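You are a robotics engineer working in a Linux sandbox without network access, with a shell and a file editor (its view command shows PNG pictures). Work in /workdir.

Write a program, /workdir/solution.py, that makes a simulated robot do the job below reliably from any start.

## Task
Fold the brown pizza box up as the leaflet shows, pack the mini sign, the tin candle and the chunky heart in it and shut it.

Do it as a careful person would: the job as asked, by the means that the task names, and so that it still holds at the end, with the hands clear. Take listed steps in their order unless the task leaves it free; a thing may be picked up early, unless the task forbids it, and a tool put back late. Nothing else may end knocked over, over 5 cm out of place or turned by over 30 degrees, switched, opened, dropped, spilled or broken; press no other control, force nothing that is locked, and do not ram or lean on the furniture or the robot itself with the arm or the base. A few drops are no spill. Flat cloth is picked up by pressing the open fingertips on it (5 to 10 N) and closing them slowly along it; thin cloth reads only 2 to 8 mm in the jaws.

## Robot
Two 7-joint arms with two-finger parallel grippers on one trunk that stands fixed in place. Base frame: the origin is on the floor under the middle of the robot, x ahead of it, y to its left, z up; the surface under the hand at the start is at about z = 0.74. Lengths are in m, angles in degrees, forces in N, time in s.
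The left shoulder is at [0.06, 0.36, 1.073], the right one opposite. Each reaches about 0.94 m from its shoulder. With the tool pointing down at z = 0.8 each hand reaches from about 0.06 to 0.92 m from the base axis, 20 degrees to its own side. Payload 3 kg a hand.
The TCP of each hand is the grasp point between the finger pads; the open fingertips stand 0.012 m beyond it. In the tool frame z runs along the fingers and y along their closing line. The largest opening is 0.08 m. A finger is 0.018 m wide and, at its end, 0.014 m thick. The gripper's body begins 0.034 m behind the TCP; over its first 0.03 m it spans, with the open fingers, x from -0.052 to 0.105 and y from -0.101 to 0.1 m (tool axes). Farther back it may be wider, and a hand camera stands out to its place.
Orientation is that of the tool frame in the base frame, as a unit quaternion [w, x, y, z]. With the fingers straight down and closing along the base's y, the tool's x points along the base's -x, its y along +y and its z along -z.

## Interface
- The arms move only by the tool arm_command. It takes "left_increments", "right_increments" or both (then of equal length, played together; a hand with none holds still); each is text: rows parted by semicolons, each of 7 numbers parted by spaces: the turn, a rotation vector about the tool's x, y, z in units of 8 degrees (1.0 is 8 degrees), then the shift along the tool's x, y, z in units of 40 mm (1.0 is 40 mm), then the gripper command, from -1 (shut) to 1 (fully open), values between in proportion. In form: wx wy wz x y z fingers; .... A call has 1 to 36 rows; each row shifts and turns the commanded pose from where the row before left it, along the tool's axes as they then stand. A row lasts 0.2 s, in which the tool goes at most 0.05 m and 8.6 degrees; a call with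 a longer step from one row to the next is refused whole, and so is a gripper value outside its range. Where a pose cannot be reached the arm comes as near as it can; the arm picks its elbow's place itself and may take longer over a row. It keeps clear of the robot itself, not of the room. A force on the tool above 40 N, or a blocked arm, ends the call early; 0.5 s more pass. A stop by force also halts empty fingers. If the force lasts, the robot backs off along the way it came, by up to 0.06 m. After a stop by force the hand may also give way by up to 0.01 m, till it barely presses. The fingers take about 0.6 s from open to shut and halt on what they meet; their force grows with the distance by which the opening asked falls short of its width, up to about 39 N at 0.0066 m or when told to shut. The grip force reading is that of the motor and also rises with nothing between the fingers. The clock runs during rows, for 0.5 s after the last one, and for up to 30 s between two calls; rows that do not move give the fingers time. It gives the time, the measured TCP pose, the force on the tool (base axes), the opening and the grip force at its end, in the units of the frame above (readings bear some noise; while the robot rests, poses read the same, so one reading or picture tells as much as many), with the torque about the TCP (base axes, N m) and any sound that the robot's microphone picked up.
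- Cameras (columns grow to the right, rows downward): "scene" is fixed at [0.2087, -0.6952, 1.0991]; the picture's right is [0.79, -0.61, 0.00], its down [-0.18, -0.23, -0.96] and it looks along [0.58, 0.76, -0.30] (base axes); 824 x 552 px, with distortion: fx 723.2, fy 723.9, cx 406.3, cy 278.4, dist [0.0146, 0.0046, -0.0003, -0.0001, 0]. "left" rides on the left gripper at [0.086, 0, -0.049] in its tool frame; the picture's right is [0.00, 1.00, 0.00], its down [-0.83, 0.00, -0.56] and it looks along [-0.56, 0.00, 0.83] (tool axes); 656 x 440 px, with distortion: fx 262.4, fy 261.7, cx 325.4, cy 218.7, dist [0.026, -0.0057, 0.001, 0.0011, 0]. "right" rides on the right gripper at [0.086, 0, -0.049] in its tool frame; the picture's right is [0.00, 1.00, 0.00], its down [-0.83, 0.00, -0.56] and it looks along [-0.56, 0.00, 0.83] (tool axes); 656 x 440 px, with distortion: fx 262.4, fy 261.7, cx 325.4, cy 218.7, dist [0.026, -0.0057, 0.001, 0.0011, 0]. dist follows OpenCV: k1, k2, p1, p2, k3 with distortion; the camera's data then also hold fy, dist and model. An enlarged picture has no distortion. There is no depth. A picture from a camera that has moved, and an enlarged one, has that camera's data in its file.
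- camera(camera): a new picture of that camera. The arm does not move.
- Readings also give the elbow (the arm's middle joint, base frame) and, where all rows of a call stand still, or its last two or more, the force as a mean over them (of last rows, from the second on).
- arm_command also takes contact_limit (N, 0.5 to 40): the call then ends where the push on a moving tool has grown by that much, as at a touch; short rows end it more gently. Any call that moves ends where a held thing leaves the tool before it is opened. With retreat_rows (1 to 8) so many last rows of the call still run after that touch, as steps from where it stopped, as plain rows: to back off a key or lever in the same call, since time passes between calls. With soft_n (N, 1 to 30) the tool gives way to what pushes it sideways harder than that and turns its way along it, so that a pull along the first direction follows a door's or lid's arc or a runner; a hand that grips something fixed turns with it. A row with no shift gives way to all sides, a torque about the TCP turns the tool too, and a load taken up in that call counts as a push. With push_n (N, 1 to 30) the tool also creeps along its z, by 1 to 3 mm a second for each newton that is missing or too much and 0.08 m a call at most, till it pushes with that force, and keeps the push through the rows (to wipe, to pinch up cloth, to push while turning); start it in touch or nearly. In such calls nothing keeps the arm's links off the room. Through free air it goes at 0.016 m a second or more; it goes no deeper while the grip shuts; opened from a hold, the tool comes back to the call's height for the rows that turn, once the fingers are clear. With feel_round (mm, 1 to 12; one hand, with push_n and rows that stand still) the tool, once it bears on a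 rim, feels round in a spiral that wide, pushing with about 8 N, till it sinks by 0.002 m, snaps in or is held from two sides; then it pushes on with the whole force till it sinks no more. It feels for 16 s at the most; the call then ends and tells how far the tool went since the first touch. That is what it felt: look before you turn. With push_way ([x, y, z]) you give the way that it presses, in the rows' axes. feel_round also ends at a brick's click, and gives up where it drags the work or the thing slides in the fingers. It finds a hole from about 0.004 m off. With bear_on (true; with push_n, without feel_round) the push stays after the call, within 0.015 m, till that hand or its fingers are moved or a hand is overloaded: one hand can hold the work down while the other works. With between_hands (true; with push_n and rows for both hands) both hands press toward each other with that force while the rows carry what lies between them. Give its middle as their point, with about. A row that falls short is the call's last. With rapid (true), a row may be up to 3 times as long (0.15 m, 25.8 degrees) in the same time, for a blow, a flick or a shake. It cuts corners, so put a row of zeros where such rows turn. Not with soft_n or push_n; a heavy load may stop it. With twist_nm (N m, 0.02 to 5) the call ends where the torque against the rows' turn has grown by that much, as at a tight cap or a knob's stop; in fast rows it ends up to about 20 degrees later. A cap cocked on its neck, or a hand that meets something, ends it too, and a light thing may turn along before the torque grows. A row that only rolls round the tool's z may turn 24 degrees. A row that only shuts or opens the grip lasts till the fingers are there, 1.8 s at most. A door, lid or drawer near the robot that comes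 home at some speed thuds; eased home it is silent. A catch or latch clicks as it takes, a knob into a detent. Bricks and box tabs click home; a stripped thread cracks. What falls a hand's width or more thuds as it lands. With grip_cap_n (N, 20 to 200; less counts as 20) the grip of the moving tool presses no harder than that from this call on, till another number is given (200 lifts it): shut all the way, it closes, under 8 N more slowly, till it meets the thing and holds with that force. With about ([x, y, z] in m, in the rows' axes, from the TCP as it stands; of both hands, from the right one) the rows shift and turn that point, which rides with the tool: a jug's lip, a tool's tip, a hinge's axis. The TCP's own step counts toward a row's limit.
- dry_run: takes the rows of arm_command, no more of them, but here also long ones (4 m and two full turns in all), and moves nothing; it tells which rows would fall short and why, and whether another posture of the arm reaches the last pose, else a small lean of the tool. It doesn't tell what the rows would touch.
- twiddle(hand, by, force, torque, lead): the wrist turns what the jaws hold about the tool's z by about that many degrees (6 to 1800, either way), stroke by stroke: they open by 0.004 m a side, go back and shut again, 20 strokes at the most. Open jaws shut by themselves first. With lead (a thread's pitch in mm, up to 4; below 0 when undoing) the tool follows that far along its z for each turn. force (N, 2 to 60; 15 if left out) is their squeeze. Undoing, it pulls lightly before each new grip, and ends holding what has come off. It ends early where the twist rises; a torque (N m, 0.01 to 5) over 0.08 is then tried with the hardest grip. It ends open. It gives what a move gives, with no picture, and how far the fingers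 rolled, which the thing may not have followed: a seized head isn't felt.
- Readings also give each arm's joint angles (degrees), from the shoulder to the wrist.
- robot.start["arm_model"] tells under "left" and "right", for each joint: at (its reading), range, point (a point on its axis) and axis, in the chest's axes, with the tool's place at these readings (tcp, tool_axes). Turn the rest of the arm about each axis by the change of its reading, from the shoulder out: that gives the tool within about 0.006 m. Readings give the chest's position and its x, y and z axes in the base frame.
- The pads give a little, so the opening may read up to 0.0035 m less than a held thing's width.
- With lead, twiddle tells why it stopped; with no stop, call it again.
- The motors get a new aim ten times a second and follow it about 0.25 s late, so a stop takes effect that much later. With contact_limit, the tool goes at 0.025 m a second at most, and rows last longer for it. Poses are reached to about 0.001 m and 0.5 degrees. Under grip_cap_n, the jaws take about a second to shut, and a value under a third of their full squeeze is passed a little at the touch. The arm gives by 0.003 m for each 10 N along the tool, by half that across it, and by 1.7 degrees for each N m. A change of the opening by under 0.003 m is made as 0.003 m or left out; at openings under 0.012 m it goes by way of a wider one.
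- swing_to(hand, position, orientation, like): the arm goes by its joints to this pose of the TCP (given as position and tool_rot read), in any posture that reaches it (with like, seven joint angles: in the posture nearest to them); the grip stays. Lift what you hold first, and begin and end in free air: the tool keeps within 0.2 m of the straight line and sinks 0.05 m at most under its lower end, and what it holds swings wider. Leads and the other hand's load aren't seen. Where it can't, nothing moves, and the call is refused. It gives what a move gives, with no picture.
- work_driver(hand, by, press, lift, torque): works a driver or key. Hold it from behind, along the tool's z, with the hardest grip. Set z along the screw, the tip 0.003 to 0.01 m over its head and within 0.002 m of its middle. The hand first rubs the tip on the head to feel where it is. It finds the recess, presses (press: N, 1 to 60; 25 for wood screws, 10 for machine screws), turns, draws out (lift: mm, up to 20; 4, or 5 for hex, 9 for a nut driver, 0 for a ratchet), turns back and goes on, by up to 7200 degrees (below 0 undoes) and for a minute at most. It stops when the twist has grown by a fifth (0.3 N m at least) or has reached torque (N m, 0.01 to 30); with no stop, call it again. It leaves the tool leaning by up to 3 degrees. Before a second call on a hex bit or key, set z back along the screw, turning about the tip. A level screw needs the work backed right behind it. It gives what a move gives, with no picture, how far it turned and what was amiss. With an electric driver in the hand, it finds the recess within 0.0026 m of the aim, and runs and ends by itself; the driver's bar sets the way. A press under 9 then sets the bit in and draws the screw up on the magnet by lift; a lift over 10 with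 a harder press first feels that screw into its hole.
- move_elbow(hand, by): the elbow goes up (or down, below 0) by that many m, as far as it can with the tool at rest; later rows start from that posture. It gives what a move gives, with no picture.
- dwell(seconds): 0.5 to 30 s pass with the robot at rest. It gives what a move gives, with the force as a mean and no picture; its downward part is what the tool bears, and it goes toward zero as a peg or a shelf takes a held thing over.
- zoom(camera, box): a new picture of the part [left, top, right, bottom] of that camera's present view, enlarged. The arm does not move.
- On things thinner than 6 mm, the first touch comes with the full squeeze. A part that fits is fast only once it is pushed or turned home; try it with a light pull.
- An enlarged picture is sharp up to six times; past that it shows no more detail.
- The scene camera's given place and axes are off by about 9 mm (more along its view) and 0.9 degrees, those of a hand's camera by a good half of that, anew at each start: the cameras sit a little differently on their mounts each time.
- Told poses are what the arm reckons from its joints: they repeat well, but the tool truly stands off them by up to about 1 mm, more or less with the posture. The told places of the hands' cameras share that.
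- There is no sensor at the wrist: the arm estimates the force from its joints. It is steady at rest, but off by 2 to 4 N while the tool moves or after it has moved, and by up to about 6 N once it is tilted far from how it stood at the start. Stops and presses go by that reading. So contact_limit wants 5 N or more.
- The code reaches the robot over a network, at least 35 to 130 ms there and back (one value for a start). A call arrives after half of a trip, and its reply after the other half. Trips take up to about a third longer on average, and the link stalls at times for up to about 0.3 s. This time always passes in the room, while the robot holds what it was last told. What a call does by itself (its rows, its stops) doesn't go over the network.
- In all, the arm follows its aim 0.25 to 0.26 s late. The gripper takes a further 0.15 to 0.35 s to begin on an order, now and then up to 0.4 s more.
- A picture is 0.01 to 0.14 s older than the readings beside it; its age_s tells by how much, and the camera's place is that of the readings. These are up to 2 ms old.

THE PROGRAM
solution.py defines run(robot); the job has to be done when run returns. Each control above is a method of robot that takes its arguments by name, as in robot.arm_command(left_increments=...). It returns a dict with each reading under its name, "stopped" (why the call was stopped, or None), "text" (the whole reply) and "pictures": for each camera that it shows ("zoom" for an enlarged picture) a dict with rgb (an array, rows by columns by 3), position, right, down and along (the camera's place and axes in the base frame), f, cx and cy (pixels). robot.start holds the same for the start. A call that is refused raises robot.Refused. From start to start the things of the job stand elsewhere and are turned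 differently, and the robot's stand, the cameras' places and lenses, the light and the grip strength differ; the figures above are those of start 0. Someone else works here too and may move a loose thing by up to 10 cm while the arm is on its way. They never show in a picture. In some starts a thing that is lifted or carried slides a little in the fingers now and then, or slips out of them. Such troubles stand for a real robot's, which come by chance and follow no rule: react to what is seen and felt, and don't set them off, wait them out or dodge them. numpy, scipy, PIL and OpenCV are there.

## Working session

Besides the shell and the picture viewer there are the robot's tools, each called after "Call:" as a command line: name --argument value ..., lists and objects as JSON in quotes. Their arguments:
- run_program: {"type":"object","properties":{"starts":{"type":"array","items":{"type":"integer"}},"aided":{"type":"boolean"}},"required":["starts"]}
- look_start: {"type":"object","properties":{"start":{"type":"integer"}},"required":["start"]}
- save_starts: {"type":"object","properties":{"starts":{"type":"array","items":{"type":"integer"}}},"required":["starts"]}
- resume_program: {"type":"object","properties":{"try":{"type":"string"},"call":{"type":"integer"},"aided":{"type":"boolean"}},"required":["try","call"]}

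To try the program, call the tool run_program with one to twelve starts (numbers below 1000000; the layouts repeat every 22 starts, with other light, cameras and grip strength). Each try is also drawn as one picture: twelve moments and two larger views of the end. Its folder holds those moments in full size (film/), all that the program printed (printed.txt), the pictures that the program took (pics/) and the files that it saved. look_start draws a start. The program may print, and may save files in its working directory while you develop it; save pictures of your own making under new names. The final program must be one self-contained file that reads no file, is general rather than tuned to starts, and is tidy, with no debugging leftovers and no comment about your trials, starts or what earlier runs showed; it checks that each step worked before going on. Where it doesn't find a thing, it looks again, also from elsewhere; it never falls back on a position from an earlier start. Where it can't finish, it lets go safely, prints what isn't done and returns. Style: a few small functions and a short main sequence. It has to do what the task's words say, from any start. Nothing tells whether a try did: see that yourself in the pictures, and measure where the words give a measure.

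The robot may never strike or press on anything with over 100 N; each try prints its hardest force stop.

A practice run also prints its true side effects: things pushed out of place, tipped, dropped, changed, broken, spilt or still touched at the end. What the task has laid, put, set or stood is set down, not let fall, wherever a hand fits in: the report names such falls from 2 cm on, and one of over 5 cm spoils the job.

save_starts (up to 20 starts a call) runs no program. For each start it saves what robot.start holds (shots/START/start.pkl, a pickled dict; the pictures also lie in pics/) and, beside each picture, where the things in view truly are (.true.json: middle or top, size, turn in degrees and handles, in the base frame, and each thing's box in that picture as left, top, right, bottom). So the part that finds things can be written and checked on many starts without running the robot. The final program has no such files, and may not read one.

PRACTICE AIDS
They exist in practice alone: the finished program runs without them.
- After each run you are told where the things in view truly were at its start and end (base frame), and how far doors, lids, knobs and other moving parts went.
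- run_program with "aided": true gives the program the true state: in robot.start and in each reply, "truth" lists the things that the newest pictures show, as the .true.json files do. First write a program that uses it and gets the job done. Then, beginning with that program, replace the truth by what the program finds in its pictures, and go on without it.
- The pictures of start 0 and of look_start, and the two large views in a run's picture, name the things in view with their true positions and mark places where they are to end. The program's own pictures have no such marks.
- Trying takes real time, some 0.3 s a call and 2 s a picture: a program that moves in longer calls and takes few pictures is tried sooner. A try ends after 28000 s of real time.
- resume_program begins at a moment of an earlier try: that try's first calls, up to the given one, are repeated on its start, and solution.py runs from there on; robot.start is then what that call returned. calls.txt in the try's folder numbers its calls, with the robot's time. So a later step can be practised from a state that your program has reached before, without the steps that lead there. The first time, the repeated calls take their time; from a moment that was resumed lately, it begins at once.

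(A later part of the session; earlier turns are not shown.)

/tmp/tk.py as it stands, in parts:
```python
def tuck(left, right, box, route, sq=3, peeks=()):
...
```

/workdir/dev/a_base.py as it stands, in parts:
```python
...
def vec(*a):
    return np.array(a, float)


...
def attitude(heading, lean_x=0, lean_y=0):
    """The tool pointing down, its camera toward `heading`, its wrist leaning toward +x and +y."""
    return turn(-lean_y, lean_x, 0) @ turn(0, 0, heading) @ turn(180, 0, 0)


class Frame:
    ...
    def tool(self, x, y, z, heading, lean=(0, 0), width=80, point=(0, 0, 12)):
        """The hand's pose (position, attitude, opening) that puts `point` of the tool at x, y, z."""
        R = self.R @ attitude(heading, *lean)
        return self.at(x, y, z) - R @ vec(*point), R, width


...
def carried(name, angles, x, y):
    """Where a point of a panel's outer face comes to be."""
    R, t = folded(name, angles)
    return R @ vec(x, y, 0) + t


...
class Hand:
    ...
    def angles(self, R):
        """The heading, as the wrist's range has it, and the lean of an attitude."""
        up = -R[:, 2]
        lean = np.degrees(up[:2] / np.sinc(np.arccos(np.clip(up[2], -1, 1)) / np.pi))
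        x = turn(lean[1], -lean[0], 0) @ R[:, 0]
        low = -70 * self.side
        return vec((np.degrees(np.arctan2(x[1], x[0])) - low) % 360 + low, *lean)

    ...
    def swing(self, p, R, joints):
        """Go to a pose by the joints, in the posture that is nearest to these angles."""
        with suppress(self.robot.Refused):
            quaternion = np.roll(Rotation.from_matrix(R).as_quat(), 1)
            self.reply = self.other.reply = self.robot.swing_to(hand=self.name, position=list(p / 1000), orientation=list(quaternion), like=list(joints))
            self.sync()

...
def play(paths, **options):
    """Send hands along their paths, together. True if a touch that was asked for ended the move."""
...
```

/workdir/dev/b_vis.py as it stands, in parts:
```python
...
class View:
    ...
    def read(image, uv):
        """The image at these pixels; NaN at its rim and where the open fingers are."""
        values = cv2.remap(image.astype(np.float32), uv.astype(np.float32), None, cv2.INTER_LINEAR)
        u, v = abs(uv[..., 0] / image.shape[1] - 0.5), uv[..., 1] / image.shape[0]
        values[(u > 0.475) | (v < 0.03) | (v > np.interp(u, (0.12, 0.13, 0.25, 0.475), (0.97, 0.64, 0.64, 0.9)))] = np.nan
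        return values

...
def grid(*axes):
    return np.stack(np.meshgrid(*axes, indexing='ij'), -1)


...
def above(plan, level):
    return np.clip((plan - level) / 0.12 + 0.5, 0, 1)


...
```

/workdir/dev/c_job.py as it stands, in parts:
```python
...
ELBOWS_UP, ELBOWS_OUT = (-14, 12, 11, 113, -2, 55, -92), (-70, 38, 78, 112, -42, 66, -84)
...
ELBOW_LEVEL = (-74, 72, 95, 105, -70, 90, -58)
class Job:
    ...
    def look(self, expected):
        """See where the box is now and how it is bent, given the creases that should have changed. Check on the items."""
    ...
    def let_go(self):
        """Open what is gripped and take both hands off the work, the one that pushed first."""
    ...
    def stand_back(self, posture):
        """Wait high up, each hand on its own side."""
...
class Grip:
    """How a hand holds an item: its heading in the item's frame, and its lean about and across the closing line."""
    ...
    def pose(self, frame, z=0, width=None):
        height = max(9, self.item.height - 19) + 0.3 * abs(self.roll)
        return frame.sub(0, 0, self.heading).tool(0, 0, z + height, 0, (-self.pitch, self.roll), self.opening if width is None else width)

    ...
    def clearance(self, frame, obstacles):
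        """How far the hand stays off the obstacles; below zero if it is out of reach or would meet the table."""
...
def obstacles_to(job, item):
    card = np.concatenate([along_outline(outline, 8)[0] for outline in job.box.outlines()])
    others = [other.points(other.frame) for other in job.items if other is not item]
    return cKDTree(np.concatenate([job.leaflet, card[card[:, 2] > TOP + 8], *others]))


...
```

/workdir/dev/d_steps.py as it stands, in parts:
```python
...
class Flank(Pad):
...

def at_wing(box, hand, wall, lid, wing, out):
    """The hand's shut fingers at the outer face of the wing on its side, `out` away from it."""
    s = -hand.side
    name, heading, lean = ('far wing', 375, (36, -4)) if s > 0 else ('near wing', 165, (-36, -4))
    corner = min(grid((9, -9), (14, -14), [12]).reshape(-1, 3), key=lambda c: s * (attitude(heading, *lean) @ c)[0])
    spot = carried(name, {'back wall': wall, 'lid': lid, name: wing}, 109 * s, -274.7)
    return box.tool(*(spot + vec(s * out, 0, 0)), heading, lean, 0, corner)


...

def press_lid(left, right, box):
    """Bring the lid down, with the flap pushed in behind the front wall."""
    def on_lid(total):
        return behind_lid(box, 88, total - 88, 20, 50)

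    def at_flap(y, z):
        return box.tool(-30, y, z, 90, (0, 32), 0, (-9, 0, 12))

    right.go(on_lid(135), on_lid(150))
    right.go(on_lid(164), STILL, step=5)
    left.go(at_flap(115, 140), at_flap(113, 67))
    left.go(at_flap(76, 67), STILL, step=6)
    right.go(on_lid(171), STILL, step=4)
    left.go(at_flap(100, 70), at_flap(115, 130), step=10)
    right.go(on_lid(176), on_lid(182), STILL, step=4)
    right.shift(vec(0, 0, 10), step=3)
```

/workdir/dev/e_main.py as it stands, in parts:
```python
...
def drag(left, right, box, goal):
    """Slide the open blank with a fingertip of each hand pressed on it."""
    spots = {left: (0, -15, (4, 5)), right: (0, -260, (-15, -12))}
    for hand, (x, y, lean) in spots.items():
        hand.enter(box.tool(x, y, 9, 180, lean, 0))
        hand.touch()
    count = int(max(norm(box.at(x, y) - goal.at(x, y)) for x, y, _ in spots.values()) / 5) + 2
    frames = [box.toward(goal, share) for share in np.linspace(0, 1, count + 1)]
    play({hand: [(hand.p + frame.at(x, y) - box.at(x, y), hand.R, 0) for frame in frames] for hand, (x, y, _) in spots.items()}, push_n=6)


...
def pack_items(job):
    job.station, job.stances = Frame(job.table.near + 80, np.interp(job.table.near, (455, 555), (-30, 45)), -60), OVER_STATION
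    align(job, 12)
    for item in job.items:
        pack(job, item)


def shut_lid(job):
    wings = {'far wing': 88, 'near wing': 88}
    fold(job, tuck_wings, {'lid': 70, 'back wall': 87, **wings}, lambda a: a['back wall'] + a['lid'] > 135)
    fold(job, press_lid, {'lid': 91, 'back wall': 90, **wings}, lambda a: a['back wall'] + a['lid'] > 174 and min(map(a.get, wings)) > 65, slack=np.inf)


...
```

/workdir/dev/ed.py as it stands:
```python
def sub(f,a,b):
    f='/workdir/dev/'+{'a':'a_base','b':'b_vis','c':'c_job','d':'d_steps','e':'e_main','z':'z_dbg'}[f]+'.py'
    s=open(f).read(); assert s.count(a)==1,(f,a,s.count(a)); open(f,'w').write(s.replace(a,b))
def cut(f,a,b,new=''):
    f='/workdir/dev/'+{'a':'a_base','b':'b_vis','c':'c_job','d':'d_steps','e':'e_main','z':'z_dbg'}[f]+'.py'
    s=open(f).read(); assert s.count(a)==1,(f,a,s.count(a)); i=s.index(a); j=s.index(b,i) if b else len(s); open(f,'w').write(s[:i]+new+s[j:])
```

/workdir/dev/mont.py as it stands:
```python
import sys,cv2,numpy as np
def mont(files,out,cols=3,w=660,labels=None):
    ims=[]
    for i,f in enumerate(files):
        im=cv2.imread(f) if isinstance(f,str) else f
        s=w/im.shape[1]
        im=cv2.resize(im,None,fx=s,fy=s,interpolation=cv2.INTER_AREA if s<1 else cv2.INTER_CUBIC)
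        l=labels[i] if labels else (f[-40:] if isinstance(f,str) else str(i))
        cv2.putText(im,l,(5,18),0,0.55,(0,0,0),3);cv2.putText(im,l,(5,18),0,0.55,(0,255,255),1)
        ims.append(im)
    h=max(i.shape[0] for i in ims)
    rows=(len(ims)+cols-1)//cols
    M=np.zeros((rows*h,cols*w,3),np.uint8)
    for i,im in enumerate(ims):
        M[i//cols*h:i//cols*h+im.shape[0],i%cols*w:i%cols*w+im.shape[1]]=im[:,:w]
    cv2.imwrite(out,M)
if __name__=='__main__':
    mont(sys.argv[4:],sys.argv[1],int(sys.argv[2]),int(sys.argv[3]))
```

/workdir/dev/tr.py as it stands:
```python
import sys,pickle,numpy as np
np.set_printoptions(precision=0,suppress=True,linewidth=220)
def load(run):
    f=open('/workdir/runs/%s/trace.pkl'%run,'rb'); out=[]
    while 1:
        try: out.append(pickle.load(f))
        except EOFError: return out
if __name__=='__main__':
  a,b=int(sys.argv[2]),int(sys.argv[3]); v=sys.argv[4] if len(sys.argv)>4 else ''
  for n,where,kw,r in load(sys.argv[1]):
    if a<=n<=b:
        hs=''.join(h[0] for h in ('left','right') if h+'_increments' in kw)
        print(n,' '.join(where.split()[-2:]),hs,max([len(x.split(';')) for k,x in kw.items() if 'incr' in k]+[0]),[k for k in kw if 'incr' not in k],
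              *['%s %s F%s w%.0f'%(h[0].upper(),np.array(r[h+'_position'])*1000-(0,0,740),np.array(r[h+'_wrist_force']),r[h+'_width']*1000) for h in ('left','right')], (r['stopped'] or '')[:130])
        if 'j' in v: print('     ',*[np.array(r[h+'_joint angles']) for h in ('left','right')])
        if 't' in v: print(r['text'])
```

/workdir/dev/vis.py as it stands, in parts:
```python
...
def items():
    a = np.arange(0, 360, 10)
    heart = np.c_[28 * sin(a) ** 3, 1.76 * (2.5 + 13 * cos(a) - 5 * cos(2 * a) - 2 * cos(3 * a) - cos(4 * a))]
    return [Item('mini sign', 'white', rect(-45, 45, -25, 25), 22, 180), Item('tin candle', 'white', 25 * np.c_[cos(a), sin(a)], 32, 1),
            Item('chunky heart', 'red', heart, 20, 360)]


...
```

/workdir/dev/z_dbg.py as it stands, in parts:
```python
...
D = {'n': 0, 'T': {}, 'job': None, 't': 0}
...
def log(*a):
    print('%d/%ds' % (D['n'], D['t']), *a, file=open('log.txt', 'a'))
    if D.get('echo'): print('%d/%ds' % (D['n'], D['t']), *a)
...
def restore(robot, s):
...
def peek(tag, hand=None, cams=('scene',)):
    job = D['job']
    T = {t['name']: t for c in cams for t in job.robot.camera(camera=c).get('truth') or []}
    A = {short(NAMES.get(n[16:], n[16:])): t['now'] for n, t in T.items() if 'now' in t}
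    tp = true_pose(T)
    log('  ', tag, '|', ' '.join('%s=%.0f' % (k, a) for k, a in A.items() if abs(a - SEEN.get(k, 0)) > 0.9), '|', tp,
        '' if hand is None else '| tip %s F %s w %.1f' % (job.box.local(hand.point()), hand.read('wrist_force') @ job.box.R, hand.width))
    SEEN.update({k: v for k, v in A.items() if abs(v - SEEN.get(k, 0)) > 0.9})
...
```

Call:
resume_program --try "127_start8" --call 364 --aided true

```text
start 8: the program ran to its end; ended at 901 s after 28 calls; force stops 0; side effects: none; picture: runs/129_start8/film.png
truly, at the start (base frame, m): brown pizza box middle [0.713, 0.007, 0.741], turned -174.0 degrees; mini sign middle [0.608, -0.37, 0.751], turned 36.0 degrees; brown pizza box inside top [0.713, 0.005, 0.743], turned -174.0 degrees; tin candle middle [0.925, -0.337, 0.756], turned -84.0 degrees; chunky heart middle [0.644, 0.253, 0.75], turned 78.0 degrees; brown pizza box right front ear middle [0.591, 0.112, 0.741], turned to -0.0 degrees (shut 90.0, open 0.0); brown pizza box wall top middle [0.698, 0.149, 0.741], turned to -0.0 degrees (shut 90.0, open 0.0); brown pizza box inner wall middle [0.695, 0.176, 0.741], turned to 0.0 degrees (shut 90.0, open 0.0); brown pizza box front wall middle [0.701, 0.122, 0.741], turned to -0.0 degrees (shut 90.0, open 0.0); brown pizza box right side middle [0.603, -0.005, 0.741], turned to 0.0 degrees (shut 90.0, open 0.0); brown pizza box left front ear middle [0.81, 0.136, 0.741], turned to -0.0 degrees (shut 90.0, open 0.0); brown pizza box right lid wing middle [0.638, -0.232, 0.741], turned to 0.0 degrees (shut 90.0, open 0.0); brown pizza box left side middle [0.823, 0.019, 0.741], turned to 0.0 degrees (shut 90.0, open 0.0); brown pizza box right back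 ear middle [0.616, -0.119, 0.741], turned to 0.0 degrees (shut 90.0, open 0.0); brown pizza box back wall middle [0.726, -0.108, 0.741], turned to -0.0 degrees (shut 90.0, open 0.0); brown pizza box lid flap middle [0.749, -0.323, 0.741], turned to 0.0 degrees (shut 90.0, open 0.0)
truly, at the end (base frame, m): brown pizza box middle [0.542, -0.027, 0.741], turned 121.0 degrees; mini sign middle [0.574, -0.042, 0.754], turned 31.0 degrees; tin candle middle [0.543, 0.022, 0.759], turned -22.0 degrees; brown pizza box lid middle [0.534, -0.032, 0.818], turned to 70.0 degrees (shut 90.0, open 0.0); brown pizza box lid flap middle [0.608, 0.013, 0.828], turned to 94.0 degrees (shut 90.0, open 0.0); brown pizza box right lid wing middle [0.499, 0.043, 0.802], turned to 87.2 degrees (shut 90.0, open 0.0); brown pizza box left lid wing middle [0.585, -0.098, 0.802], turned to 87.2 degrees (shut 90.0, open 0.0); brown pizza box right side middle [0.497, 0.047, 0.766], turned to 89.1 degrees (shut 90.0, open 0.0); brown pizza box wall top middle [0.618, 0.019, 0.79], turned to 85.0 degrees (shut 90.0, open 0.0); brown pizza box right front ear middle [0.588, 0.068, 0.766], turned to 89.6 degrees (shut 90.0, open 0.0); brown pizza box left side middle [0.587, -0.102, 0.766], turned to 89.1 degrees (shut 90.0, open 0.0); brown pizza box right back ear middle [0.436, -0.022, 0.766], turned to 90.0 degrees (shut 90.0, open 0.0); brown pizza box inner wall middle [0.615, 0.017, 0.766], turned to 94.1 degrees (shut 90.0, open 0.0); brown pizza box front wall middle [0.621, 0.02, 0.766], turned to 89.4 degrees (shut 90.0, open 0.0); brown pizza box back wall middle [0.464, -0.075, 0.766], turned to 90.5 degrees (shut 90.0, open 0.0); box leaflet middle [0.963, -0.001, 0.873], turned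 -85.0 degrees
truly, parts that move: brown pizza box right front ear turns from 90 (shut) to 0 (open) degrees: -0 at the start, -0 to 89.6 on the way, 89.6 at the end; brown pizza box wall top turns from 90 (shut) to 0 (open) degrees: -0 at the start, -0 to 85 on the way, 85 at the end; brown pizza box inner wall turns from 90 (shut) to 0 (open) degrees: 0 at the start, 0 to 94.1 on the way, 94.1 at the end; brown pizza box front wall turns from 90 (shut) to 0 (open) degrees: -0 at the start, -0 to 89.4 on the way, 89.4 at the end; brown pizza box right side turns from 90 (shut) to 0 (open) degrees: 0 at the start, 0 to 89.1 on the way, 89.1 at the end; brown pizza box left front ear turns from 90 (shut) to 0 (open) degrees: -0 at the start, -0 to 89.6 on the way, 89.6 at the end; brown pizza box right lid wing turns from 90 (shut) to 0 (open) degrees: 0 at the start, 0 to 95.3 on the way, 87.2 at the end; brown pizza box left side turns from 90 (shut) to 0 (open) degrees: 0 at the start, 0 to 89.1 on the way, 89.1 at the end
365/0s    start | fw=53 wt=85 ns=89 nfe=90 nw=51 fs=89 iw=94 FW=89 nbe=86 flap=94 fbe=86 | [533.9 -30.9 -60.1] 
376/885s    (52, 58, 0) | fw=93 nw=95 lid=58 bw=50 | [541.9 -25.4 -59.4] | tip [-90.4 -61.2 151.9] F [-12.4  -1.4   3.1] w 0.0
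380/889s    (88, 50, 6) | lid=53 fbe=89 nbe=89 ffe=90 | [542.3 -26.7 -59.1] | tip [-90.5  19.  113.4] F [-10.4  -2.9  -0.2] w 0.0
384/891s    (88, 71, 10) | lid=70 bw=90 | [542.2 -27.2 -58.8] | tip [-90.5  40.   66.1] F [-11.2  -1.    2.7] w 0.0
392/900s  look [541.7 -28.1 -58.9] err [-0.5 -0.7 -0.2] lid=71(70) bw=89(90) fw=86(87) nw=89(87)
```

```bash
cd /workdir; cat > /tmp/go.py <<'E'
def go(job):
    peek('start')
    job.stand_back(ELBOWS_OUT)
    w = job.box.angles['back wall']
    tuck(job.left, job.right, job.box, [(w + 8, 45, 0), (52, 58, 0), (68, 55, 4), (88, 50, 14), (88, 71, 16)], peeks=(1, 3, 4))
    job.let_go(); job.look({'lid': 70, 'back wall': 87, 'far wing': 88, 'near wing': 88})
    shut_lid(job)
E
cat /tmp/tk.py /tmp/go.py | sh dev/build res 127_start20 366
```

```text
(no output)
```

Call:
resume_program --try "127_start20" --call 366 --aided true

```text
start 20: the program ran to its end; ended at 970 s after 72 calls; force stops 0; side effects: none; picture: runs/130_start20/film.png
truly, at the start (base frame, m): brown pizza box middle [0.697, 0.058, 0.741], turned 176.0 degrees; mini sign middle [0.622, -0.367, 0.751], turned 48.0 degrees; brown pizza box inside top [0.697, 0.056, 0.743], turned 176.0 degrees; tin candle middle [0.921, -0.348, 0.756], turned 166.0 degrees; chunky heart middle [0.816, 0.318, 0.75], turned -15.0 degrees; brown pizza box right lid wing middle [0.583, -0.165, 0.741], turned to 0.0 degrees (shut 90.0, open 0.0); brown pizza box lid flap middle [0.677, -0.274, 0.741], turned to 0.0 degrees (shut 90.0, open 0.0); brown pizza box right side middle [0.587, 0.064, 0.741], turned to 0.0 degrees (shut 90.0, open 0.0); brown pizza box right front ear middle [0.594, 0.182, 0.741], turned to -0.0 degrees (shut 90.0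, open 0.0); brown pizza box lid middle [0.683, -0.168, 0.741], turned to 0.0 degrees (shut 90.0, open 0.0); brown pizza box right back ear middle [0.58, -0.051, 0.741], turned to 0.0 degrees (shut 90.0, open 0.0); brown pizza box front wall middle [0.705, 0.173, 0.741], turned to -0.0 degrees (shut 90.0, open 0.0); brown pizza box wall top middle [0.706, 0.201, 0.741], turned to -0.0 degrees (shut 90.0, open 0.0); brown pizza box back wall middle [0.69, -0.058, 0.741], turned to -0.0 degrees (shut 90.0, open 0.0); brown pizza box inner wall middle [0.708, 0.227, 0.741], turned to 0.0 degrees (shut 90.0, open 0.0); brown pizza box left lid wing middle [0.784, -0.178, 0.741], turned to 0.0 degrees (shut 90.0, open 0.0)
truly, at the end (base frame, m): brown pizza box middle [0.665, 0.06, 0.741], turned 121.0 degrees; mini sign middle [0.698, 0.044, 0.754], turned 31.0 degrees; tin candle middle [0.667, 0.108, 0.759], turned -133.0 degrees; brown pizza box lid middle [0.652, 0.052, 0.81], turned to 83.9 degrees (shut 90.0, open 0.0); brown pizza box lid flap middle [0.73, 0.099, 0.813], turned to 84.9 degrees (shut 90.0, open 0.0); brown pizza box wall top middle [0.741, 0.105, 0.79], turned to 82.5 degrees (shut 90.0, open 0.0); brown pizza box left lid wing middle [0.699, -0.011, 0.793], turned to 101.2 degrees (shut 90.0, open 0.0); brown pizza box right front ear middle [0.711, 0.155, 0.766], turned to 89.7 degrees (shut 90.0, open 0.0); brown pizza box right lid wing middle [0.619, 0.123, 0.793], turned to 101.2 degrees (shut 90.0, open 0.0); brown pizza box front wall middle [0.744, 0.107, 0.766], turned to 89.4 degrees (shut 90.0, open 0.0); brown pizza box inner wall middle [0.738, 0.103, 0.767], turned to 96.6 degrees (shut 90.0, open 0.0); brown pizza box left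 side middle [0.71, -0.015, 0.766], turned to 88.7 degrees (shut 90.0, open 0.0); brown pizza box back wall middle [0.583, 0.011, 0.765], turned to 81.8 degrees (shut 90.0, open 0.0); brown pizza box right side middle [0.62, 0.134, 0.766], turned to 88.7 degrees (shut 90.0, open 0.0); box leaflet middle [1.057, 0.018, 0.873], turned -89.0 degrees
truly, parts that move: brown pizza box right lid wing turns from 90 (shut) to 0 (open) degrees: 0 at the start, 0 to 101.2 on the way, 101.2 at the end; brown pizza box lid flap turns from 90 (shut) to 0 (open) degrees: 0 at the start, 0 to 172 on the way, 84.9 at the end; brown pizza box right side turns from 90 (shut) to 0 (open) degrees: 0 at the start, 0 to 159.3 on the way, 88.7 at the end; brown pizza box right front ear turns from 90 (shut) to 0 (open) degrees: -0 at the start, -73.1 to 99.1 on the way, 89.7 at the end; brown pizza box lid turns from 90 (shut) to 0 (open) degrees: 0 at the start, -0.9 to 84.2 on the way, 83.9 at the end; brown pizza box right back ear turns from 90 (shut) to 0 (open) degrees: 0 at the start, -73 to 172 on the way, 172 at the end; brown pizza box front wall turns from 90 (shut) to 0 (open) degrees: -0 at the start, -0 to 91.8 on the way, 89.4 at the end; brown pizza box wall top turns from 90 (shut) to 0 (open) degrees: -0 at the start, -0 to 88.5 on the way, 82.5 at the end
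367/0s    start | fw=53 wt=82 ns=89 nfe=90 nw=50 fs=89 iw=96 FW=89 nbe=86 fbe=86 flap=85 | [634.9  44.1 -60.1] 
378/866s    (52, 58, 0) | nw=96 fw=94 lid=62 bw=43 ffe=90 | [655.4  55.  -59. ] | tip [-89.  -59.  150.1] F [-7.   0.4  2.5] w 0.0
382/869s    (88, 50, 14) | nw=98 ns=91 nbe=169 fbe=170 | [663.   59.6 -59.5] | tip [-88.7  29.7 112.2] F [-3.2 -1.5  2.7] w 0.0
386/872s    (88, 71, 16) | nw=99 fw=98 ns=90 nbe=172 fbe=172 lid=79 | [662.1  59.4 -59.4] | tip [-87.7  48.   65.1] F [-1.  -0.6  1.7] w 0.0
394/881s  look [662.1  58.7 -59.6] err [ 0.1 -0.7 -0.1] lid=81(79) bw=75(77) fw=86(98) nw=89(98)
394/881s press_lid
400/898s   STOP the left hand fell short [array([0., 0., 0.]), array([0., 0., 0.])]
403/902s   STOP the left hand fell short [array([0., 0., 0.]), array([0., 0., 0.])]
405/902s  look [664.1  60.7 -59.4] err [2.1 1.3 0.1] lid=88(84) bw=76(80) fw=69(101) nw=57(101)
405/902s press_lid
406/906s   STOP the left hand fell short [array([0., 0., 0.]), array([0., 0., 0.])]
411/921s   STOP the left hand fell short [array([0., 0., 0.]), array([0., 0., 0.])]
414/925s   STOP the left hand fell short [array([0., 0., 0.]), array([0., 0., 0.])]
416/925s  look [664.9  61.1 -59.1] err [1.9 1.5 0.4] lid=89(84) bw=76() fw=82(101) nw=70(101)
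416/925s press_lid
417/930s   STOP the left hand fell short [array([0., 0., 0.]), array([0., 0., 0.])]
422/944s   STOP the left hand fell short [array([0., 0., 0.]), array([0., 0., 0.])]
425/948s   STOP the left hand fell short [array([0., 0., 0.]), array([0., 0., 0.])]
427/948s  look [665.7  60.8 -58.9] err [1.7 1.2 0.5] lid=89(84) bw=76() fw=83(101) nw=86(101)
427/948s press_lid
428/951s   STOP the left hand fell short [array([0., 0., 0.]), array([0., 0., 0.])]
433/965s   STOP the left hand fell short [array([0., 0., 0.]), array([0., 0., 0.])]
436/969s   STOP the left hand fell short [array([0., 0., 0.]), array([0., 0., 0.])]
438/969s  look [666.7  60.9 -58.9] err [2.1 1.2 0.2] lid=89(84) bw=76() fw=82(101) nw=81(101)
Not done "press lid" did not work
```

```bash
cd /workdir; cat > /tmp/tk2.py <<'E'
def trial(job, wing, per_row, tag):
    left, right, box = job.left, job.right, job.box
    wall, lid = 38, 17
    job.stand_back(ELBOWS_OUT)
    left.swing(left.p, left.R, ELBOW_LEVEL)
    for hand in (left, right):
        p, R, w = at_wing(box, hand, wall, lid, 40, 40)
        hand.way_out = box.R @ vec(-40 * hand.side, 0, 0)
        hand.go(hand.above(280), (p + vec(0, 0, 100), R, w), (p, R, w))
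    stages = [(wall, lid, 40, out) for out in (25, 12, 4)] + [(wall, lid, a, -3 * (a - 40) / 55) for a in np.linspace(40, wing, 8)]
    play({hand: [at_wing(box, hand, *stage) for stage in stages] for hand in (left, right)})
    peek(tag + ' squeezed', left); log('     R', right.read('wrist_force') @ box.R)
    arc = [(wall + s * 22, lid + s * 30, *stages[-1][2:]) for s in np.linspace(0, 1, int(52 / per_row))]
    play({hand: [at_wing(box, hand, *stage) for stage in arc] for hand in (left, right)})
    peek(tag + ' at 107', left)
    play({hand: [at_wing(box, hand, *stage) for stage in arc[::-1] + stages[::-1]] for hand in (left, right)})
    job.let_go(); job.look({'lid': 17, 'back wall': 38})
E
cat /tmp/tk2.py - <<'E' | sh dev/build res 127_start20 366
def go(job):
    peek('start')
    trial(job, 62, 3.5, 'light')
    trial(job, 95, 1, 'slow')
    trial(job, 95, 3.5, 'plain')
E
```

```text
(no output)
```

Call:
resume_program --try "127_start20" --call 366 --aided true

```text
start 20: the program ran to its end; ended at 972 s after 55 calls; force stops 0; side effects: none; picture: runs/131_start20/film.png
truly, at the start (base frame, m): brown pizza box middle [0.697, 0.058, 0.741], turned 176.0 degrees; mini sign middle [0.622, -0.367, 0.751], turned 48.0 degrees; brown pizza box inside top [0.697, 0.056, 0.743], turned 176.0 degrees; tin candle middle [0.921, -0.348, 0.756], turned 166.0 degrees; chunky heart middle [0.816, 0.318, 0.75], turned -15.0 degrees; brown pizza box right lid wing middle [0.583, -0.165, 0.741], turned to 0.0 degrees (shut 90.0, open 0.0); brown pizza box lid flap middle [0.677, -0.274, 0.741], turned to 0.0 degrees (shut 90.0, open 0.0); brown pizza box right side middle [0.587, 0.064, 0.741], turned to 0.0 degrees (shut 90.0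, open 0.0); brown pizza box right front ear middle [0.594, 0.182, 0.741], turned to -0.0 degrees (shut 90.0, open 0.0); brown pizza box lid middle [0.683, -0.168, 0.741], turned to 0.0 degrees (shut 90.0, open 0.0); brown pizza box right back ear middle [0.58, -0.051, 0.741], turned to 0.0 degrees (shut 90.0, open 0.0); brown pizza box front wall middle [0.705, 0.173, 0.741], turned to -0.0 degrees (shut 90.0, open 0.0); brown pizza box wall top middle [0.706, 0.201, 0.741], turned to -0.0 degrees (shut 90.0, open 0.0); brown pizza box back wall middle [0.69, -0.058, 0.741], turned to -0.0 degrees (shut 90.0, open 0.0); brown pizza box inner wall middle [0.708, 0.227, 0.741], turned to 0.0 degrees (shut 90.0, open 0.0); brown pizza box left lid wing middle [0.784, -0.178, 0.741], turned to 0.0 degrees (shut 90.0, open 0.0)
truly, at the end (base frame, m): brown pizza box middle [0.625, 0.037, 0.741], turned 121.0 degrees; mini sign middle [0.658, 0.022, 0.754], turned 31.0 degrees; brown pizza box inside top [0.623, 0.036, 0.743], turned 121.0 degrees; tin candle middle [0.627, 0.085, 0.759], turned -133.0 degrees; chunky heart middle [0.57, 0.034, 0.753], turned -148.0 degrees; brown pizza box left lid wing middle [0.534, -0.127, 0.855], turned to 53.6 degrees (shut 90.0, open 0.0); brown pizza box wall top middle [0.7, 0.083, 0.79], turned to 82.5 degrees (shut 90.0, open 0.0); brown pizza box right side middle [0.58, 0.112, 0.766], turned to 89.0 degrees (shut 90.0, open 0.0); brown pizza box right lid wing middle [0.438, 0.032, 0.856], turned to 56.4 degrees (shut 90.0, open 0.0); brown pizza box right front ear middle [0.67, 0.132, 0.766], turned to 89.6 degrees (shut 90.0, open 0.0); brown pizza box left side middle [0.67, -0.037, 0.766], turned to 89.0 degrees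 (shut 90.0, open 0.0); brown pizza box inner wall middle [0.697, 0.081, 0.767], turned to 96.6 degrees (shut 90.0, open 0.0); brown pizza box front wall middle [0.703, 0.085, 0.766], turned to 89.4 degrees (shut 90.0, open 0.0); brown pizza box lid flap middle [0.452, -0.067, 0.931], turned to 84.9 degrees (shut 90.0, open 0.0); brown pizza box right back ear middle [0.517, 0.042, 0.766], turned to 86.4 degrees (shut 90.0, open 0.0); brown pizza box lid middle [0.476, -0.053, 0.845], turned to 22.6 degrees (shut 90.0, open 0.0)
truly, parts that move: brown pizza box right lid wing turns from 90 (shut) to 0 (open) degrees: 0 at the start, 0 to 95.8 on the way, 56.4 at the end; brown pizza box lid flap turns from 90 (shut) to 0 (open) degrees: 0 at the start, 0 to 84.9 on the way, 84.9 at the end; brown pizza box right side turns from 90 (shut) to 0 (open) degrees: 0 at the start, 0 to 89 on the way, 89 at the end; brown pizza box right front ear turns from 90 (shut) to 0 (open) degrees: -0 at the start, -0 to 89.6 on the way, 89.6 at the end; brown pizza box lid turns from 90 (shut) to 0 (open) degrees: 0 at the start, 0 to 50.7 on the way, 22.6 at the end; brown pizza box right back ear turns from 90 (shut) to 0 (open) degrees: 0 at the start, 0 to 88 on the way, 86.4 at the end; brown pizza box front wall turns from 90 (shut) to 0 (open) degrees: -0 at the start, -0 to 89.4 on the way, 89.4 at the end; brown pizza box wall top turns from 90 (shut) to 0 (open) degrees: -0 at the start, -0 to 82.5 on the way, 82.5 at the end
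367/0s    start | fw=53 wt=82 ns=89 nfe=90 nw=50 fs=89 iw=96 FW=89 nbe=86 fbe=86 flap=85 | [634.9  44.1 -60.1] 
375/861s    light squeezed | nw=62 fw=65 lid=16 bw=38 | [634.3  43.7 -59.8] | tip [-106.6 -199.5  145.7] F [-1.3  0.   3.2] w 0.0
375/861s      R [ 1.6  0.4 -0.1]
377/865s    light at 107 | nw=58 fw=62 lid=34 nbe=88 fbe=88 bw=70 | [635.5  44.  -59.9] | tip [-106.4  -65.7  156.8] F [-1.2  1.9  1.9] w 0.0
385/880s  look [634.6  42.5 -59.8] err [-0.1 -1.5  0.1] lid=19(16) bw=36()
392/898s    slow squeezed | nw=92 fw=95 lid=16 fbe=86 nbe=86 bw=40 | [635.2  42.7 -59.3] | tip [ -89.4 -195.8  149.8] F [-7.2  0.   2.5] w 0.0
392/898s      R [5.4 0.1 0.1]
395/910s    slow at 107 | nw=96 lid=48 bw=58 | [642.   46.4 -59.5] | tip [-89.1 -61.5 158. ] F [-5.   0.2  5.9] w 0.0
404/934s  look [629.2  39.1 -59.5] err [-0.1 -0.9  0.3] lid=23(21) bw=34()
411/954s    plain squeezed | fw=93 lid=21 bw=38 | [629.6  39.  -59. ] | tip [ -88.  -194.8  149.2] F [-10.4   0.7   1.6] w 0.0
411/954s      R [ 9.3  1.7 -0.6]
413/957s    plain at 107 | fw=94 lid=51 bw=59 | [633.6  40.  -59. ] | tip [-88.2 -59.9 156.7] F [-8.5 -1.4  4.9] w 0.0
421/971s  look [624.4  36.1 -58.7] err [-0.2 -1.   0.2] lid=25(23) bw=34()
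```

```bash
cd /workdir; python3 - <<'E'
exec(open('/workdir/dev/ed.py').read())
cut('d','def at_wing(','def press_lid(','''def at_wing(box, hand, wall, lid, wing, out, ahead=0):
    """The hand's shut fingers at the outer face of the wing on its side, `out` away from it and `ahead` toward the front."""
    s = -hand.side
    name, heading, lean = ('far wing', 375, (36, -4)) if s > 0 else ('near wing', 165, (-36, -4))
    corner = min(grid((9, -9), (14, -14), [12]).reshape(-1, 3), key=lambda c: s * (attitude(heading, *lean) @ c)[0])
    spot = carried(name, {'back wall': wall, 'lid': lid, name: wing}, 109 * s, -274.7)
    return box.tool(*(spot + vec(s * out, ahead, 0)), heading, lean, 0, corner)


def tuck_wings(left, right, box):
    """Carry the lid forward by its wings, squeeze them in, and lower them inside the side walls."""
    wall, lid = box.angles['back wall'], box.angles['lid']
    left.swing(left.p, left.R, ELBOW_LEVEL)
    for hand in (left, right):
        p, R, w = at_wing(box, hand, wall, lid, 40, 40)
        hand.way_out = box.R @ vec(-40 * hand.side, 0, 0)
        hand.go(hand.above(280), (p + vec(0, 0, 100), R, w), (p, R, w))
    # The hold is light until the lid leans forward: a tight one would drag the box along.
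    stages = [vec(wall, lid, 40, 40, 0)]
    for rows, *stage in ((4, wall, lid, 40, 2, 0), (5, wall, lid, 66, -1.5, 0), (22, 84, 44, 66, -1.5, 0), (6, 84, 44, 95, -3, 0),
                         (4, 88, 50, 95, -3, 6), (7, 88, 71, 95, -3, 8), (2, 88, 71, 95, 8, 8), (1, 88, 71, 95, 30, 8)):
        stages += list(np.linspace(stages[-1], stage, rows + 1)[1:])
    play({hand: [at_wing(box, hand, *stage) for stage in stages] for hand in (left, right)})


''')
E
cat > /tmp/go.py <<'E'
_play = play
def play(paths, **o):
    if len(paths) == 2 and min(map(len, paths.values())) == 52:
        for i, j in ((0, 32), (32, 38), (38, 42), (42, 52)):
            _play({h: p[i:j] for h, p in paths.items()}, **o)
            peek('row %d' % j, D['job'].left, ('scene', 'left'))
        return
    return _play(paths, **o)
def go(job):
    peek('start')
    shut_lid(job)
E
cat /tmp/go.py | sh dev/build res 127_start20 366
```

```text
(no output)
```

Call:
resume_program --try "127_start20" --call 366 --aided true

```text
start 20: the program ran to its end; ended at 917 s after 42 calls; force stops 0; side effects: none; picture: runs/132_start20/film.png
truly, at the start (base frame, m): brown pizza box middle [0.697, 0.058, 0.741], turned 176.0 degrees; mini sign middle [0.622, -0.367, 0.751], turned 48.0 degrees; brown pizza box inside top [0.697, 0.056, 0.743], turned 176.0 degrees; tin candle middle [0.921, -0.348, 0.756], turned 166.0 degrees; chunky heart middle [0.816, 0.318, 0.75], turned -15.0 degrees; brown pizza box right lid wing middle [0.583, -0.165, 0.741], turned to 0.0 degrees (shut 90.0, open 0.0); brown pizza box lid flap middle [0.677, -0.274, 0.741], turned to 0.0 degrees (shut 90.0, open 0.0); brown pizza box right side middle [0.587, 0.064, 0.741], turned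 to 0.0 degrees (shut 90.0, open 0.0); brown pizza box right front ear middle [0.594, 0.182, 0.741], turned to -0.0 degrees (shut 90.0, open 0.0); brown pizza box lid middle [0.683, -0.168, 0.741], turned to 0.0 degrees (shut 90.0, open 0.0); brown pizza box right back ear middle [0.58, -0.051, 0.741], turned to 0.0 degrees (shut 90.0, open 0.0); brown pizza box front wall middle [0.705, 0.173, 0.741], turned to -0.0 degrees (shut 90.0, open 0.0); brown pizza box wall top middle [0.706, 0.201, 0.741], turned to -0.0 degrees (shut 90.0, open 0.0); brown pizza box back wall middle [0.69, -0.058, 0.741], turned to -0.0 degrees (shut 90.0, open 0.0); brown pizza box inner wall middle [0.708, 0.227, 0.741], turned to 0.0 degrees (shut 90.0, open 0.0); brown pizza box left lid wing middle [0.784, -0.178, 0.741], turned to 0.0 degrees (shut 90.0, open 0.0)
truly, at the end (base frame, m): brown pizza box middle [0.649, 0.05, 0.741], turned 121.0 degrees; brown pizza box inside top [0.647, 0.05, 0.743], turned 121.0 degrees; brown pizza box wall top middle [0.725, 0.096, 0.79], turned to 82.5 degrees (shut 90.0, open 0.0); brown pizza box front wall middle [0.728, 0.098, 0.766], turned to 89.4 degrees (shut 90.0, open 0.0); brown pizza box right front ear middle [0.695, 0.145, 0.766], turned to 89.6 degrees (shut 90.0, open 0.0); brown pizza box inner wall middle [0.722, 0.094, 0.767], turned to 96.6 degrees (shut 90.0, open 0.0); brown pizza box lid middle [0.645, 0.048, 0.786], turned to 91.7 degrees (shut 90.0, open 0.0); brown pizza box lid flap middle [0.717, 0.091, 0.763], turned to 94.3 degrees (shut 90.0, open 0.0); brown pizza box left lid wing middle [0.689, -0.022, 0.767], turned to 87.7 degrees (shut 90.0, open 0.0); brown pizza box left side middle [0.693, -0.024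, 0.766], turned to 89.4 degrees (shut 90.0, open 0.0); brown pizza box right lid wing middle [0.605, 0.12, 0.767], turned to 87.7 degrees (shut 90.0, open 0.0); brown pizza box right side middle [0.604, 0.125, 0.766], turned to 89.4 degrees (shut 90.0, open 0.0); brown pizza box back wall middle [0.57, 0.004, 0.766], turned to 90.5 degrees (shut 90.0, open 0.0); box leaflet middle [1.057, 0.018, 0.873], turned -89.0 degrees
truly, parts that move: brown pizza box right lid wing turns from 90 (shut) to 0 (open) degrees: 0 at the start, 0 to 93 on the way, 87.7 at the end; brown pizza box lid flap turns from 90 (shut) to 0 (open) degrees: 0 at the start, 0 to 114.2 on the way, 94.3 at the end; brown pizza box right side turns from 90 (shut) to 0 (open) degrees: 0 at the start, 0 to 89.4 on the way, 89.4 at the end; brown pizza box right front ear turns from 90 (shut) to 0 (open) degrees: -0 at the start, -0 to 89.6 on the way, 89.6 at the end; brown pizza box lid turns from 90 (shut) to 0 (open) degrees: 0 at the start, 0 to 91.7 on the way, 91.7 at the end; brown pizza box right back ear turns from 90 (shut) to 0 (open) degrees: 0 at the start, 0 to 90.1 on the way, 90 at the end; brown pizza box front wall turns from 90 (shut) to 0 (open) degrees: -0 at the start, -0 to 89.4 on the way, 89.4 at the end; brown pizza box wall top turns from 90 (shut) to 0 (open) degrees: -0 at the start, -0 to 82.5 on the way, 82.5 at the end
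367/0s    start | fw=53 wt=82 ns=89 nfe=90 nw=50 fs=89 iw=96 FW=89 nbe=86 fbe=86 flap=85 | [634.9  44.1 -60.1] 
367/0s tuck_wings
376/865s    row 32 | lid=40 fbe=90 nbe=90 bw=90 | [638.7  44.6 -59.6] | tip [-102.    -4.7  132. ] F [-1.6  1.9  3.1] w 0.0
379/867s    row 38 | nw=90 fw=91 | [639.6  44.7 -59.2] | tip [-90.2  -2.3 130.1] F [-9.   0.7  4.2] w 0.0
382/869s    row 42 | nw=93 lid=50 | [647.   49.3 -59.4] | tip [-90.1  20.9 110.9] F [-4.8  0.6  2.1] w 0.0
385/872s    row 52 | fw=87 nw=87 lid=72 | [647.   50.3 -59.4] | tip [-120.9   39.9   63. ] F [0.4 2.9 1.3] w 0.0
392/881s  look [649.1  50.6 -59.7] err [ 2.1  0.4 -0.1] lid=75(72) bw=87(90) fw=42(87) nw=88(87)
392/881s press_lid
406/916s   STOP the left hand fell short [array([0., 0., 0.]), array([0., 0., 0.])]
408/916s  look [647.   49.6 -58.8] err [-1.6 -0.8  0.4] lid=90(92) bw=92(90) fw=88(88) nw=88(88)
```

```bash
cd /workdir; python3 - <<'E'
exec(open('/workdir/dev/ed.py').read())
sub('d','(4, 88, 50, 95, -3, 6), (7, 88, 71, 95, -3, 8), (2, 88, 71, 95, 8, 8), (1, 88, 71, 95, 30, 8)):','(11, 88, 71, 95, -3), (2, 88, 71, 95, 8), (1, 88, 71, 95, 30)):')
sub('d','((4, wall, lid, 40, 2, 0), (5, wall, lid, 66, -1.5, 0), (22, 84, 44, 66, -1.5, 0), (6, 84, 44, 95, -3, 0),','((4, wall, lid, 40, 2), (5, wall, lid, 66, -1.5), (22, 85, 43, 66, -1.5), (6, 88, 42, 95, -3),')
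sub('d','vec(wall, lid, 40, 40, 0)','vec(wall, lid, 40, 40)')
sub('d','wing, out, ahead=0):','wing, out):')
sub('d',' away from it and `ahead` toward the front.',' away from it.')
sub('d','vec(s * out, ahead, 0)','vec(s * out, 0, 0)')
sub('d','left.go(at_flap(100, 70), at_flap(115, 130), step=10)','left.go(at_flap(100, 70), at_flap(104, 110), step=10)')
sub('e','job.table.near + 80, np.interp','job.table.near + 76, np.interp')
sub('e','left: (0, -15, (4, 5))','left: (-20, 65, (4, 5))')
E
sed -n '/drag/,/fold_far_side/p' runs/127_start8/log.txt | cut -c1-200; python3 dev/tr.py 127_start8 24 48 | cut -c1-200 | grep -v leave; grep -n -A12 "slide_tray" runs/127_start21/log.txt | tail -8; grep -n "leaflet" runs/127_start21/log.txt | cut -c1-100
```

```text
23/36s drag
35/71s  look [562.4  96.    5.2] err [-0.7 -1.4  0.2] 
35/71s drag
47/101s  look [540.3 106.2   5.2] err [-0.7 -1.9  0.1] 
47/101s square_up
57/126s  look [542.  105.9   1. ] err [-1.3 -1.7  0.1] 
57/126s fold_far_side
24 align:1273 stand_back:680 lr 9 [] L [661. 430. 272.] F[-0.  0. -1.] w80 R [ 661. -370.  272.] F[-0.  0.  0.] w80 
25 enter:258 _g:1430 l 18 [] L [714.  -8.  21.] F[ 0.  2. -0.] w0 R [ 661. -370.  272.] F[-1.  0. -0.] w80 
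26 shift:236 _g:1430 l 18 ['contact_limit'] L [714.  -8.  17.] F[-1.  0.  2.] w0 R [ 661. -370.  272.] F[-1.  0. -0.] w80 stopped in row 15 (left hand): the force on the tool changed by as much as was
27 enter:258 _g:1430 r 17 [] L [714.  -8.  17.] F[-1.  0.  2.] w0 R [ 738. -255.   20.] F[-2.  2. -1.] w0 
28 shift:236 _g:1430 r 18 ['contact_limit'] L [714.  -8.  17.] F[-0.  0.  1.] w0 R [ 739. -255.   19.] F[-2.  2.  1.] w0 stopped in row 12 (right hand): the force on the tool changed by as much as was
29 align:1273 drag:1235 lr 36 ['push_n'] L [569.  75.  16.] F[0. 0. 5.] w0 R [ 592. -171.   18.] F[ 2. -3.  8.] w0 
30 align:1273 drag:1235 lr 8 ['push_n'] L [536.  94.  16.] F[ 3. -0.  6.] w0 R [ 558. -152.   18.] F[ 1. -3.  7.] w0 
33 _fresh:1413 views:612 lr 16 [] L [526. 259. 242.] F[-1.  1. -1.] w80 R [ 575. -188.  242.] F[-0.  2. -0.] w80 
36 align:1273 stand_back:680 lr 7 [] L [661. 430. 271.] F[-2.  0.  0.] w80 R [ 660. -370.  272.] F[ 0.  2. -1.] w80 
37 stand_back:683 swing:232  0 ['hand', 'position', 'orientation', 'like'] L [660. 430. 272.] F[-2.  1. -2.] w80 R [ 660. -370.  272.] F[-1.  2.  0.] w80 
38 enter:258 _g:1430 l 18 [] L [566.  82.  21.] F[-2.  0.  0.] w0 R [ 660. -370.  272.] F[-1.  1. -1.] w80 
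39 shift:236 _g:1430 l 18 ['contact_limit'] L [565.  81.  17.] F[-1. -0.  2.] w0 R [ 660. -370.  272.] F[-1.  1. -0.] w80 stopped in row 17 (left hand): the force on the tool changed by as much as was
40 enter:258 _g:1430 r 17 [] L [565.  81.  17.] F[-1. -0.  1.] w0 R [ 583. -166.   20.] F[-2.  1. -0.] w0 
41 shift:236 _g:1430 r 18 ['contact_limit'] L [565.  81.  17.] F[-2. -0. -0.] w0 R [ 583. -165.   19.] F[-2.  1.  2.] w0 stopped in row 11 (right hand): the force on the tool changed by as much as was
42 align:1273 drag:1235 lr 9 ['push_n'] L [538.  94.  16.] F[ 2. -1.  4.] w0 R [ 559. -153.   18.] F[ 1. -0.  8.] w0 
45 _fresh:1413 views:612 lr 16 [] L [531. 260. 242.] F[-0.  0. -1.] w80 R [ 573. -189.  241.] F[-0.  1. -0.] w80 
48 align:1273 stand_back:680 lr 7 [] L [660. 431. 270.] F[-2.  1.  0.] w80 R [ 662. -370.  270.] F[ 0. -0. -1.] w80 
71:314/731s slide_tray
72-328/765s  look [635.6  46.8 -59.3] err [-0.9  0.   0.5] 
5:6/6s  table [ 555.4 -438.   380. ] leaflet [ 923.4 -249.5] [952.6 169.5] [array([ 0.1,  0.4, -0.6,
```

```bash
cd /workdir; cat > /tmp/g21.py <<'E'
exec(open('/workdir/dev/off2.py').read())
s=pickle.load(open('/workdir/runs/127_start21/state_328.pkl','rb'))
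class R:
    start={h+'_'+k:v for h in('left','right') for k,v in dict(width=.08,position=[.6,0,1],tool_rot=[0,0,1,0]).items()}; Refused=Exception
job=restore(R,s)
it=job.items[0]; print(it.frame.o,it.frame.yaw); ob=obstacles_to(job,it)
for heading in (0,180):
  for pitch in (-46,-32,-16,0,16,32,46):
    row=[]
    for roll in (-20,-10,0,10,20):
        g=Grip(job.right,it,heading,pitch,roll); p,Rm,w=g.pose(it.frame)
        t=(job.right.shoulder-p)@Rm+(0,0,210)
        row.append('%4.0f/%4.0f'%(np.hypot(norm(t[:2])-88,t[2]),g.clearance(it.frame,ob)))
    print(heading,'h%.0f'%job.right.angles(Rm)[0],pitch,*row)
E
python3 /tmp/g21.py; grep -c dry_run runs/127_start21/calls.txt; tail -5 runs/127_start21/calls.txt | cut -c1-200; cat dev/layouts.py; python3 dev/layouts.py
```

```text
[ 922.6 -334.6  740. ] 43.5
0 h404 -46  974/  -1  949/  -1  925/  -1  901/  -1  880/  -1
0 h404 -32  931/  -1  905/  -1  880/  -1  856/  -1  834/  -1
0 h404 -16  882/  -1  854/  -1  829/  -1  805/  -1  784/  -1
0 h404 0  835/  -1  807/  -1  782/  -1  759/  -1  739/  -1
0 h404 16  794/  -1  767/  -1  743/  -1  722/  -1  706/  -1
0 h404 32  762/  -1  737/  -1  716/  -1  699/  -1  687/  -1
0 h404 46  743/  -1  720/  -1  702/  56  689/  -1  682/  -1
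180 h224 -46  682/  -1  689/  -1  702/  -1  720/  -1  743/  -1
180 h224 -32  687/  -1  699/  -1  716/  -1  737/  -1  762/  -1
180 h224 -16  706/  -1  722/  -1  743/  -1  767/  -1  794/  -1
180 h224 0  739/  -1  759/  -1  782/  -1  807/  -1  835/  -1
180 h224 16  784/  -1  805/  -1  829/  -1  854/  -1  882/  -1
180 h224 32  834/  -1  856/  -1  880/  -1  905/  -1  931/  -1
180 h224 46  880/  -1  901/  -1  925/  -1  949/  -1  974/  -1
4
329 769.3 s arm_command
330 769.4 s dry_run
331 769.5 s dry_run
332 770.5 s arm_command
333 771.5 s arm_command
import json,glob,numpy as np,sys
sys.path.insert(0,'dev')
from lib0 import *
def things(k):
    T={}
    for f in glob.glob(f'shots/{k}/pics/*.true.json'):
        for t in json.load(open(f))['things']: T[t['name']]=t
    return T
if __name__=='__main__':
  for k in range(22):
    T=things(k); B=Box(list(T.values()))
    rel=lambda n: (np.round(B.R.T@(np.array(T[n]['centre'])-B.o)*1000)[:2].astype(int).tolist() if n in T else None)
    L=T.get('box leaflet')
    print(k,np.round(B.o[:2],3),round(B.yaw,1),'leaf',(L['centre'][:2],L['yaw']+90) if L else None,rel('box leaflet'),'heart',rel('chunky heart'),'sign',rel('mini sign'),'candle',rel('tin candle'))
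0 [0.717 0.069] -14.4 leaf None None heart [83, 290] sign [7, -410] candle [132, -369]
1 [0.655 0.013] -29.5 leaf None None heart [-1, 285] sign [128, -416] candle [244, -368]
2 [0.71  0.163] -14.8 leaf None None heart [109, 236] sign [-22, -425] candle [211, -391]
3 [0.686 0.124] 3.3 leaf None None heart [-119, 204] sign [174, -405] candle [-188, -379]
4 [ 0.723 -0.142] 4.7 leaf None None heart [136, 358] sign [-174, -325] candle [-186, -195]
5 [ 0.674 -0.013] 8.8 leaf None None heart [83, 241] sign [-104, -427] candle [65, -436]
6 [0.574 0.095] 3.3 leaf None None heart [100, 247] sign [20, -424] candle [246, -427]
7 [0.677 0.002] 5.1 leaf None None heart [141, 237] sign [-17, -486] candle [191, -402]
8 [0.713 0.007] 6.2 leaf None None heart [-42, 252] sign [-145, -363] candle [173, -365]
9 [0.656 0.148] 12.1 leaf None None heart [150, 237] sign [-109, -365] candle [161, -407]
10 [0.617 0.045] 21.9 leaf None None heart [55, 273] sign [-181, -315] candle [87, -404]
11 [0.666 0.022] 23.1 leaf None None heart [112, 274] sign [-184, -237] candle [74, -456]
12 [ 0.659 -0.011] 17.6 leaf None None heart [208, 276] sign [-174, -336] candle [-153, -236]
13 [0.676 0.015] -31.3 leaf None None heart [-83, 292] sign [200, -283] candle [394, -125]
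14 [0.695 0.056] -4.1 leaf None None heart [190, 272] sign [-23, -470] candle [71, -415]
15 [0.679 0.094] -5.4 leaf None None heart [-75, 258] sign [223, -372] candle [-140, -373]
16 [0.625 0.067] 3.8 leaf None None heart [123, 290] sign [-139, -380] candle [201, -338]
17 [ 0.687 -0.059] 18.2 leaf None None heart [49, 299] sign [-197, -202] candle [59, -420]
18 [0.663 0.115] 7.8 leaf None None heart [-29, 253] sign [-143, -385] candle [190, -412]
19 [0.608 0.016] 6.8 leaf None None heart [132, 231] sign [-116, -380] candle [226, -355]
20 [0.697 0.058] -3.5 leaf None None heart [102, 267] sign [-49, -428] candle [248, -391]
21 [0.665 0.054] 4.5 leaf None None heart [30, 275] sign [225, -408] candle [-3, -432]
```

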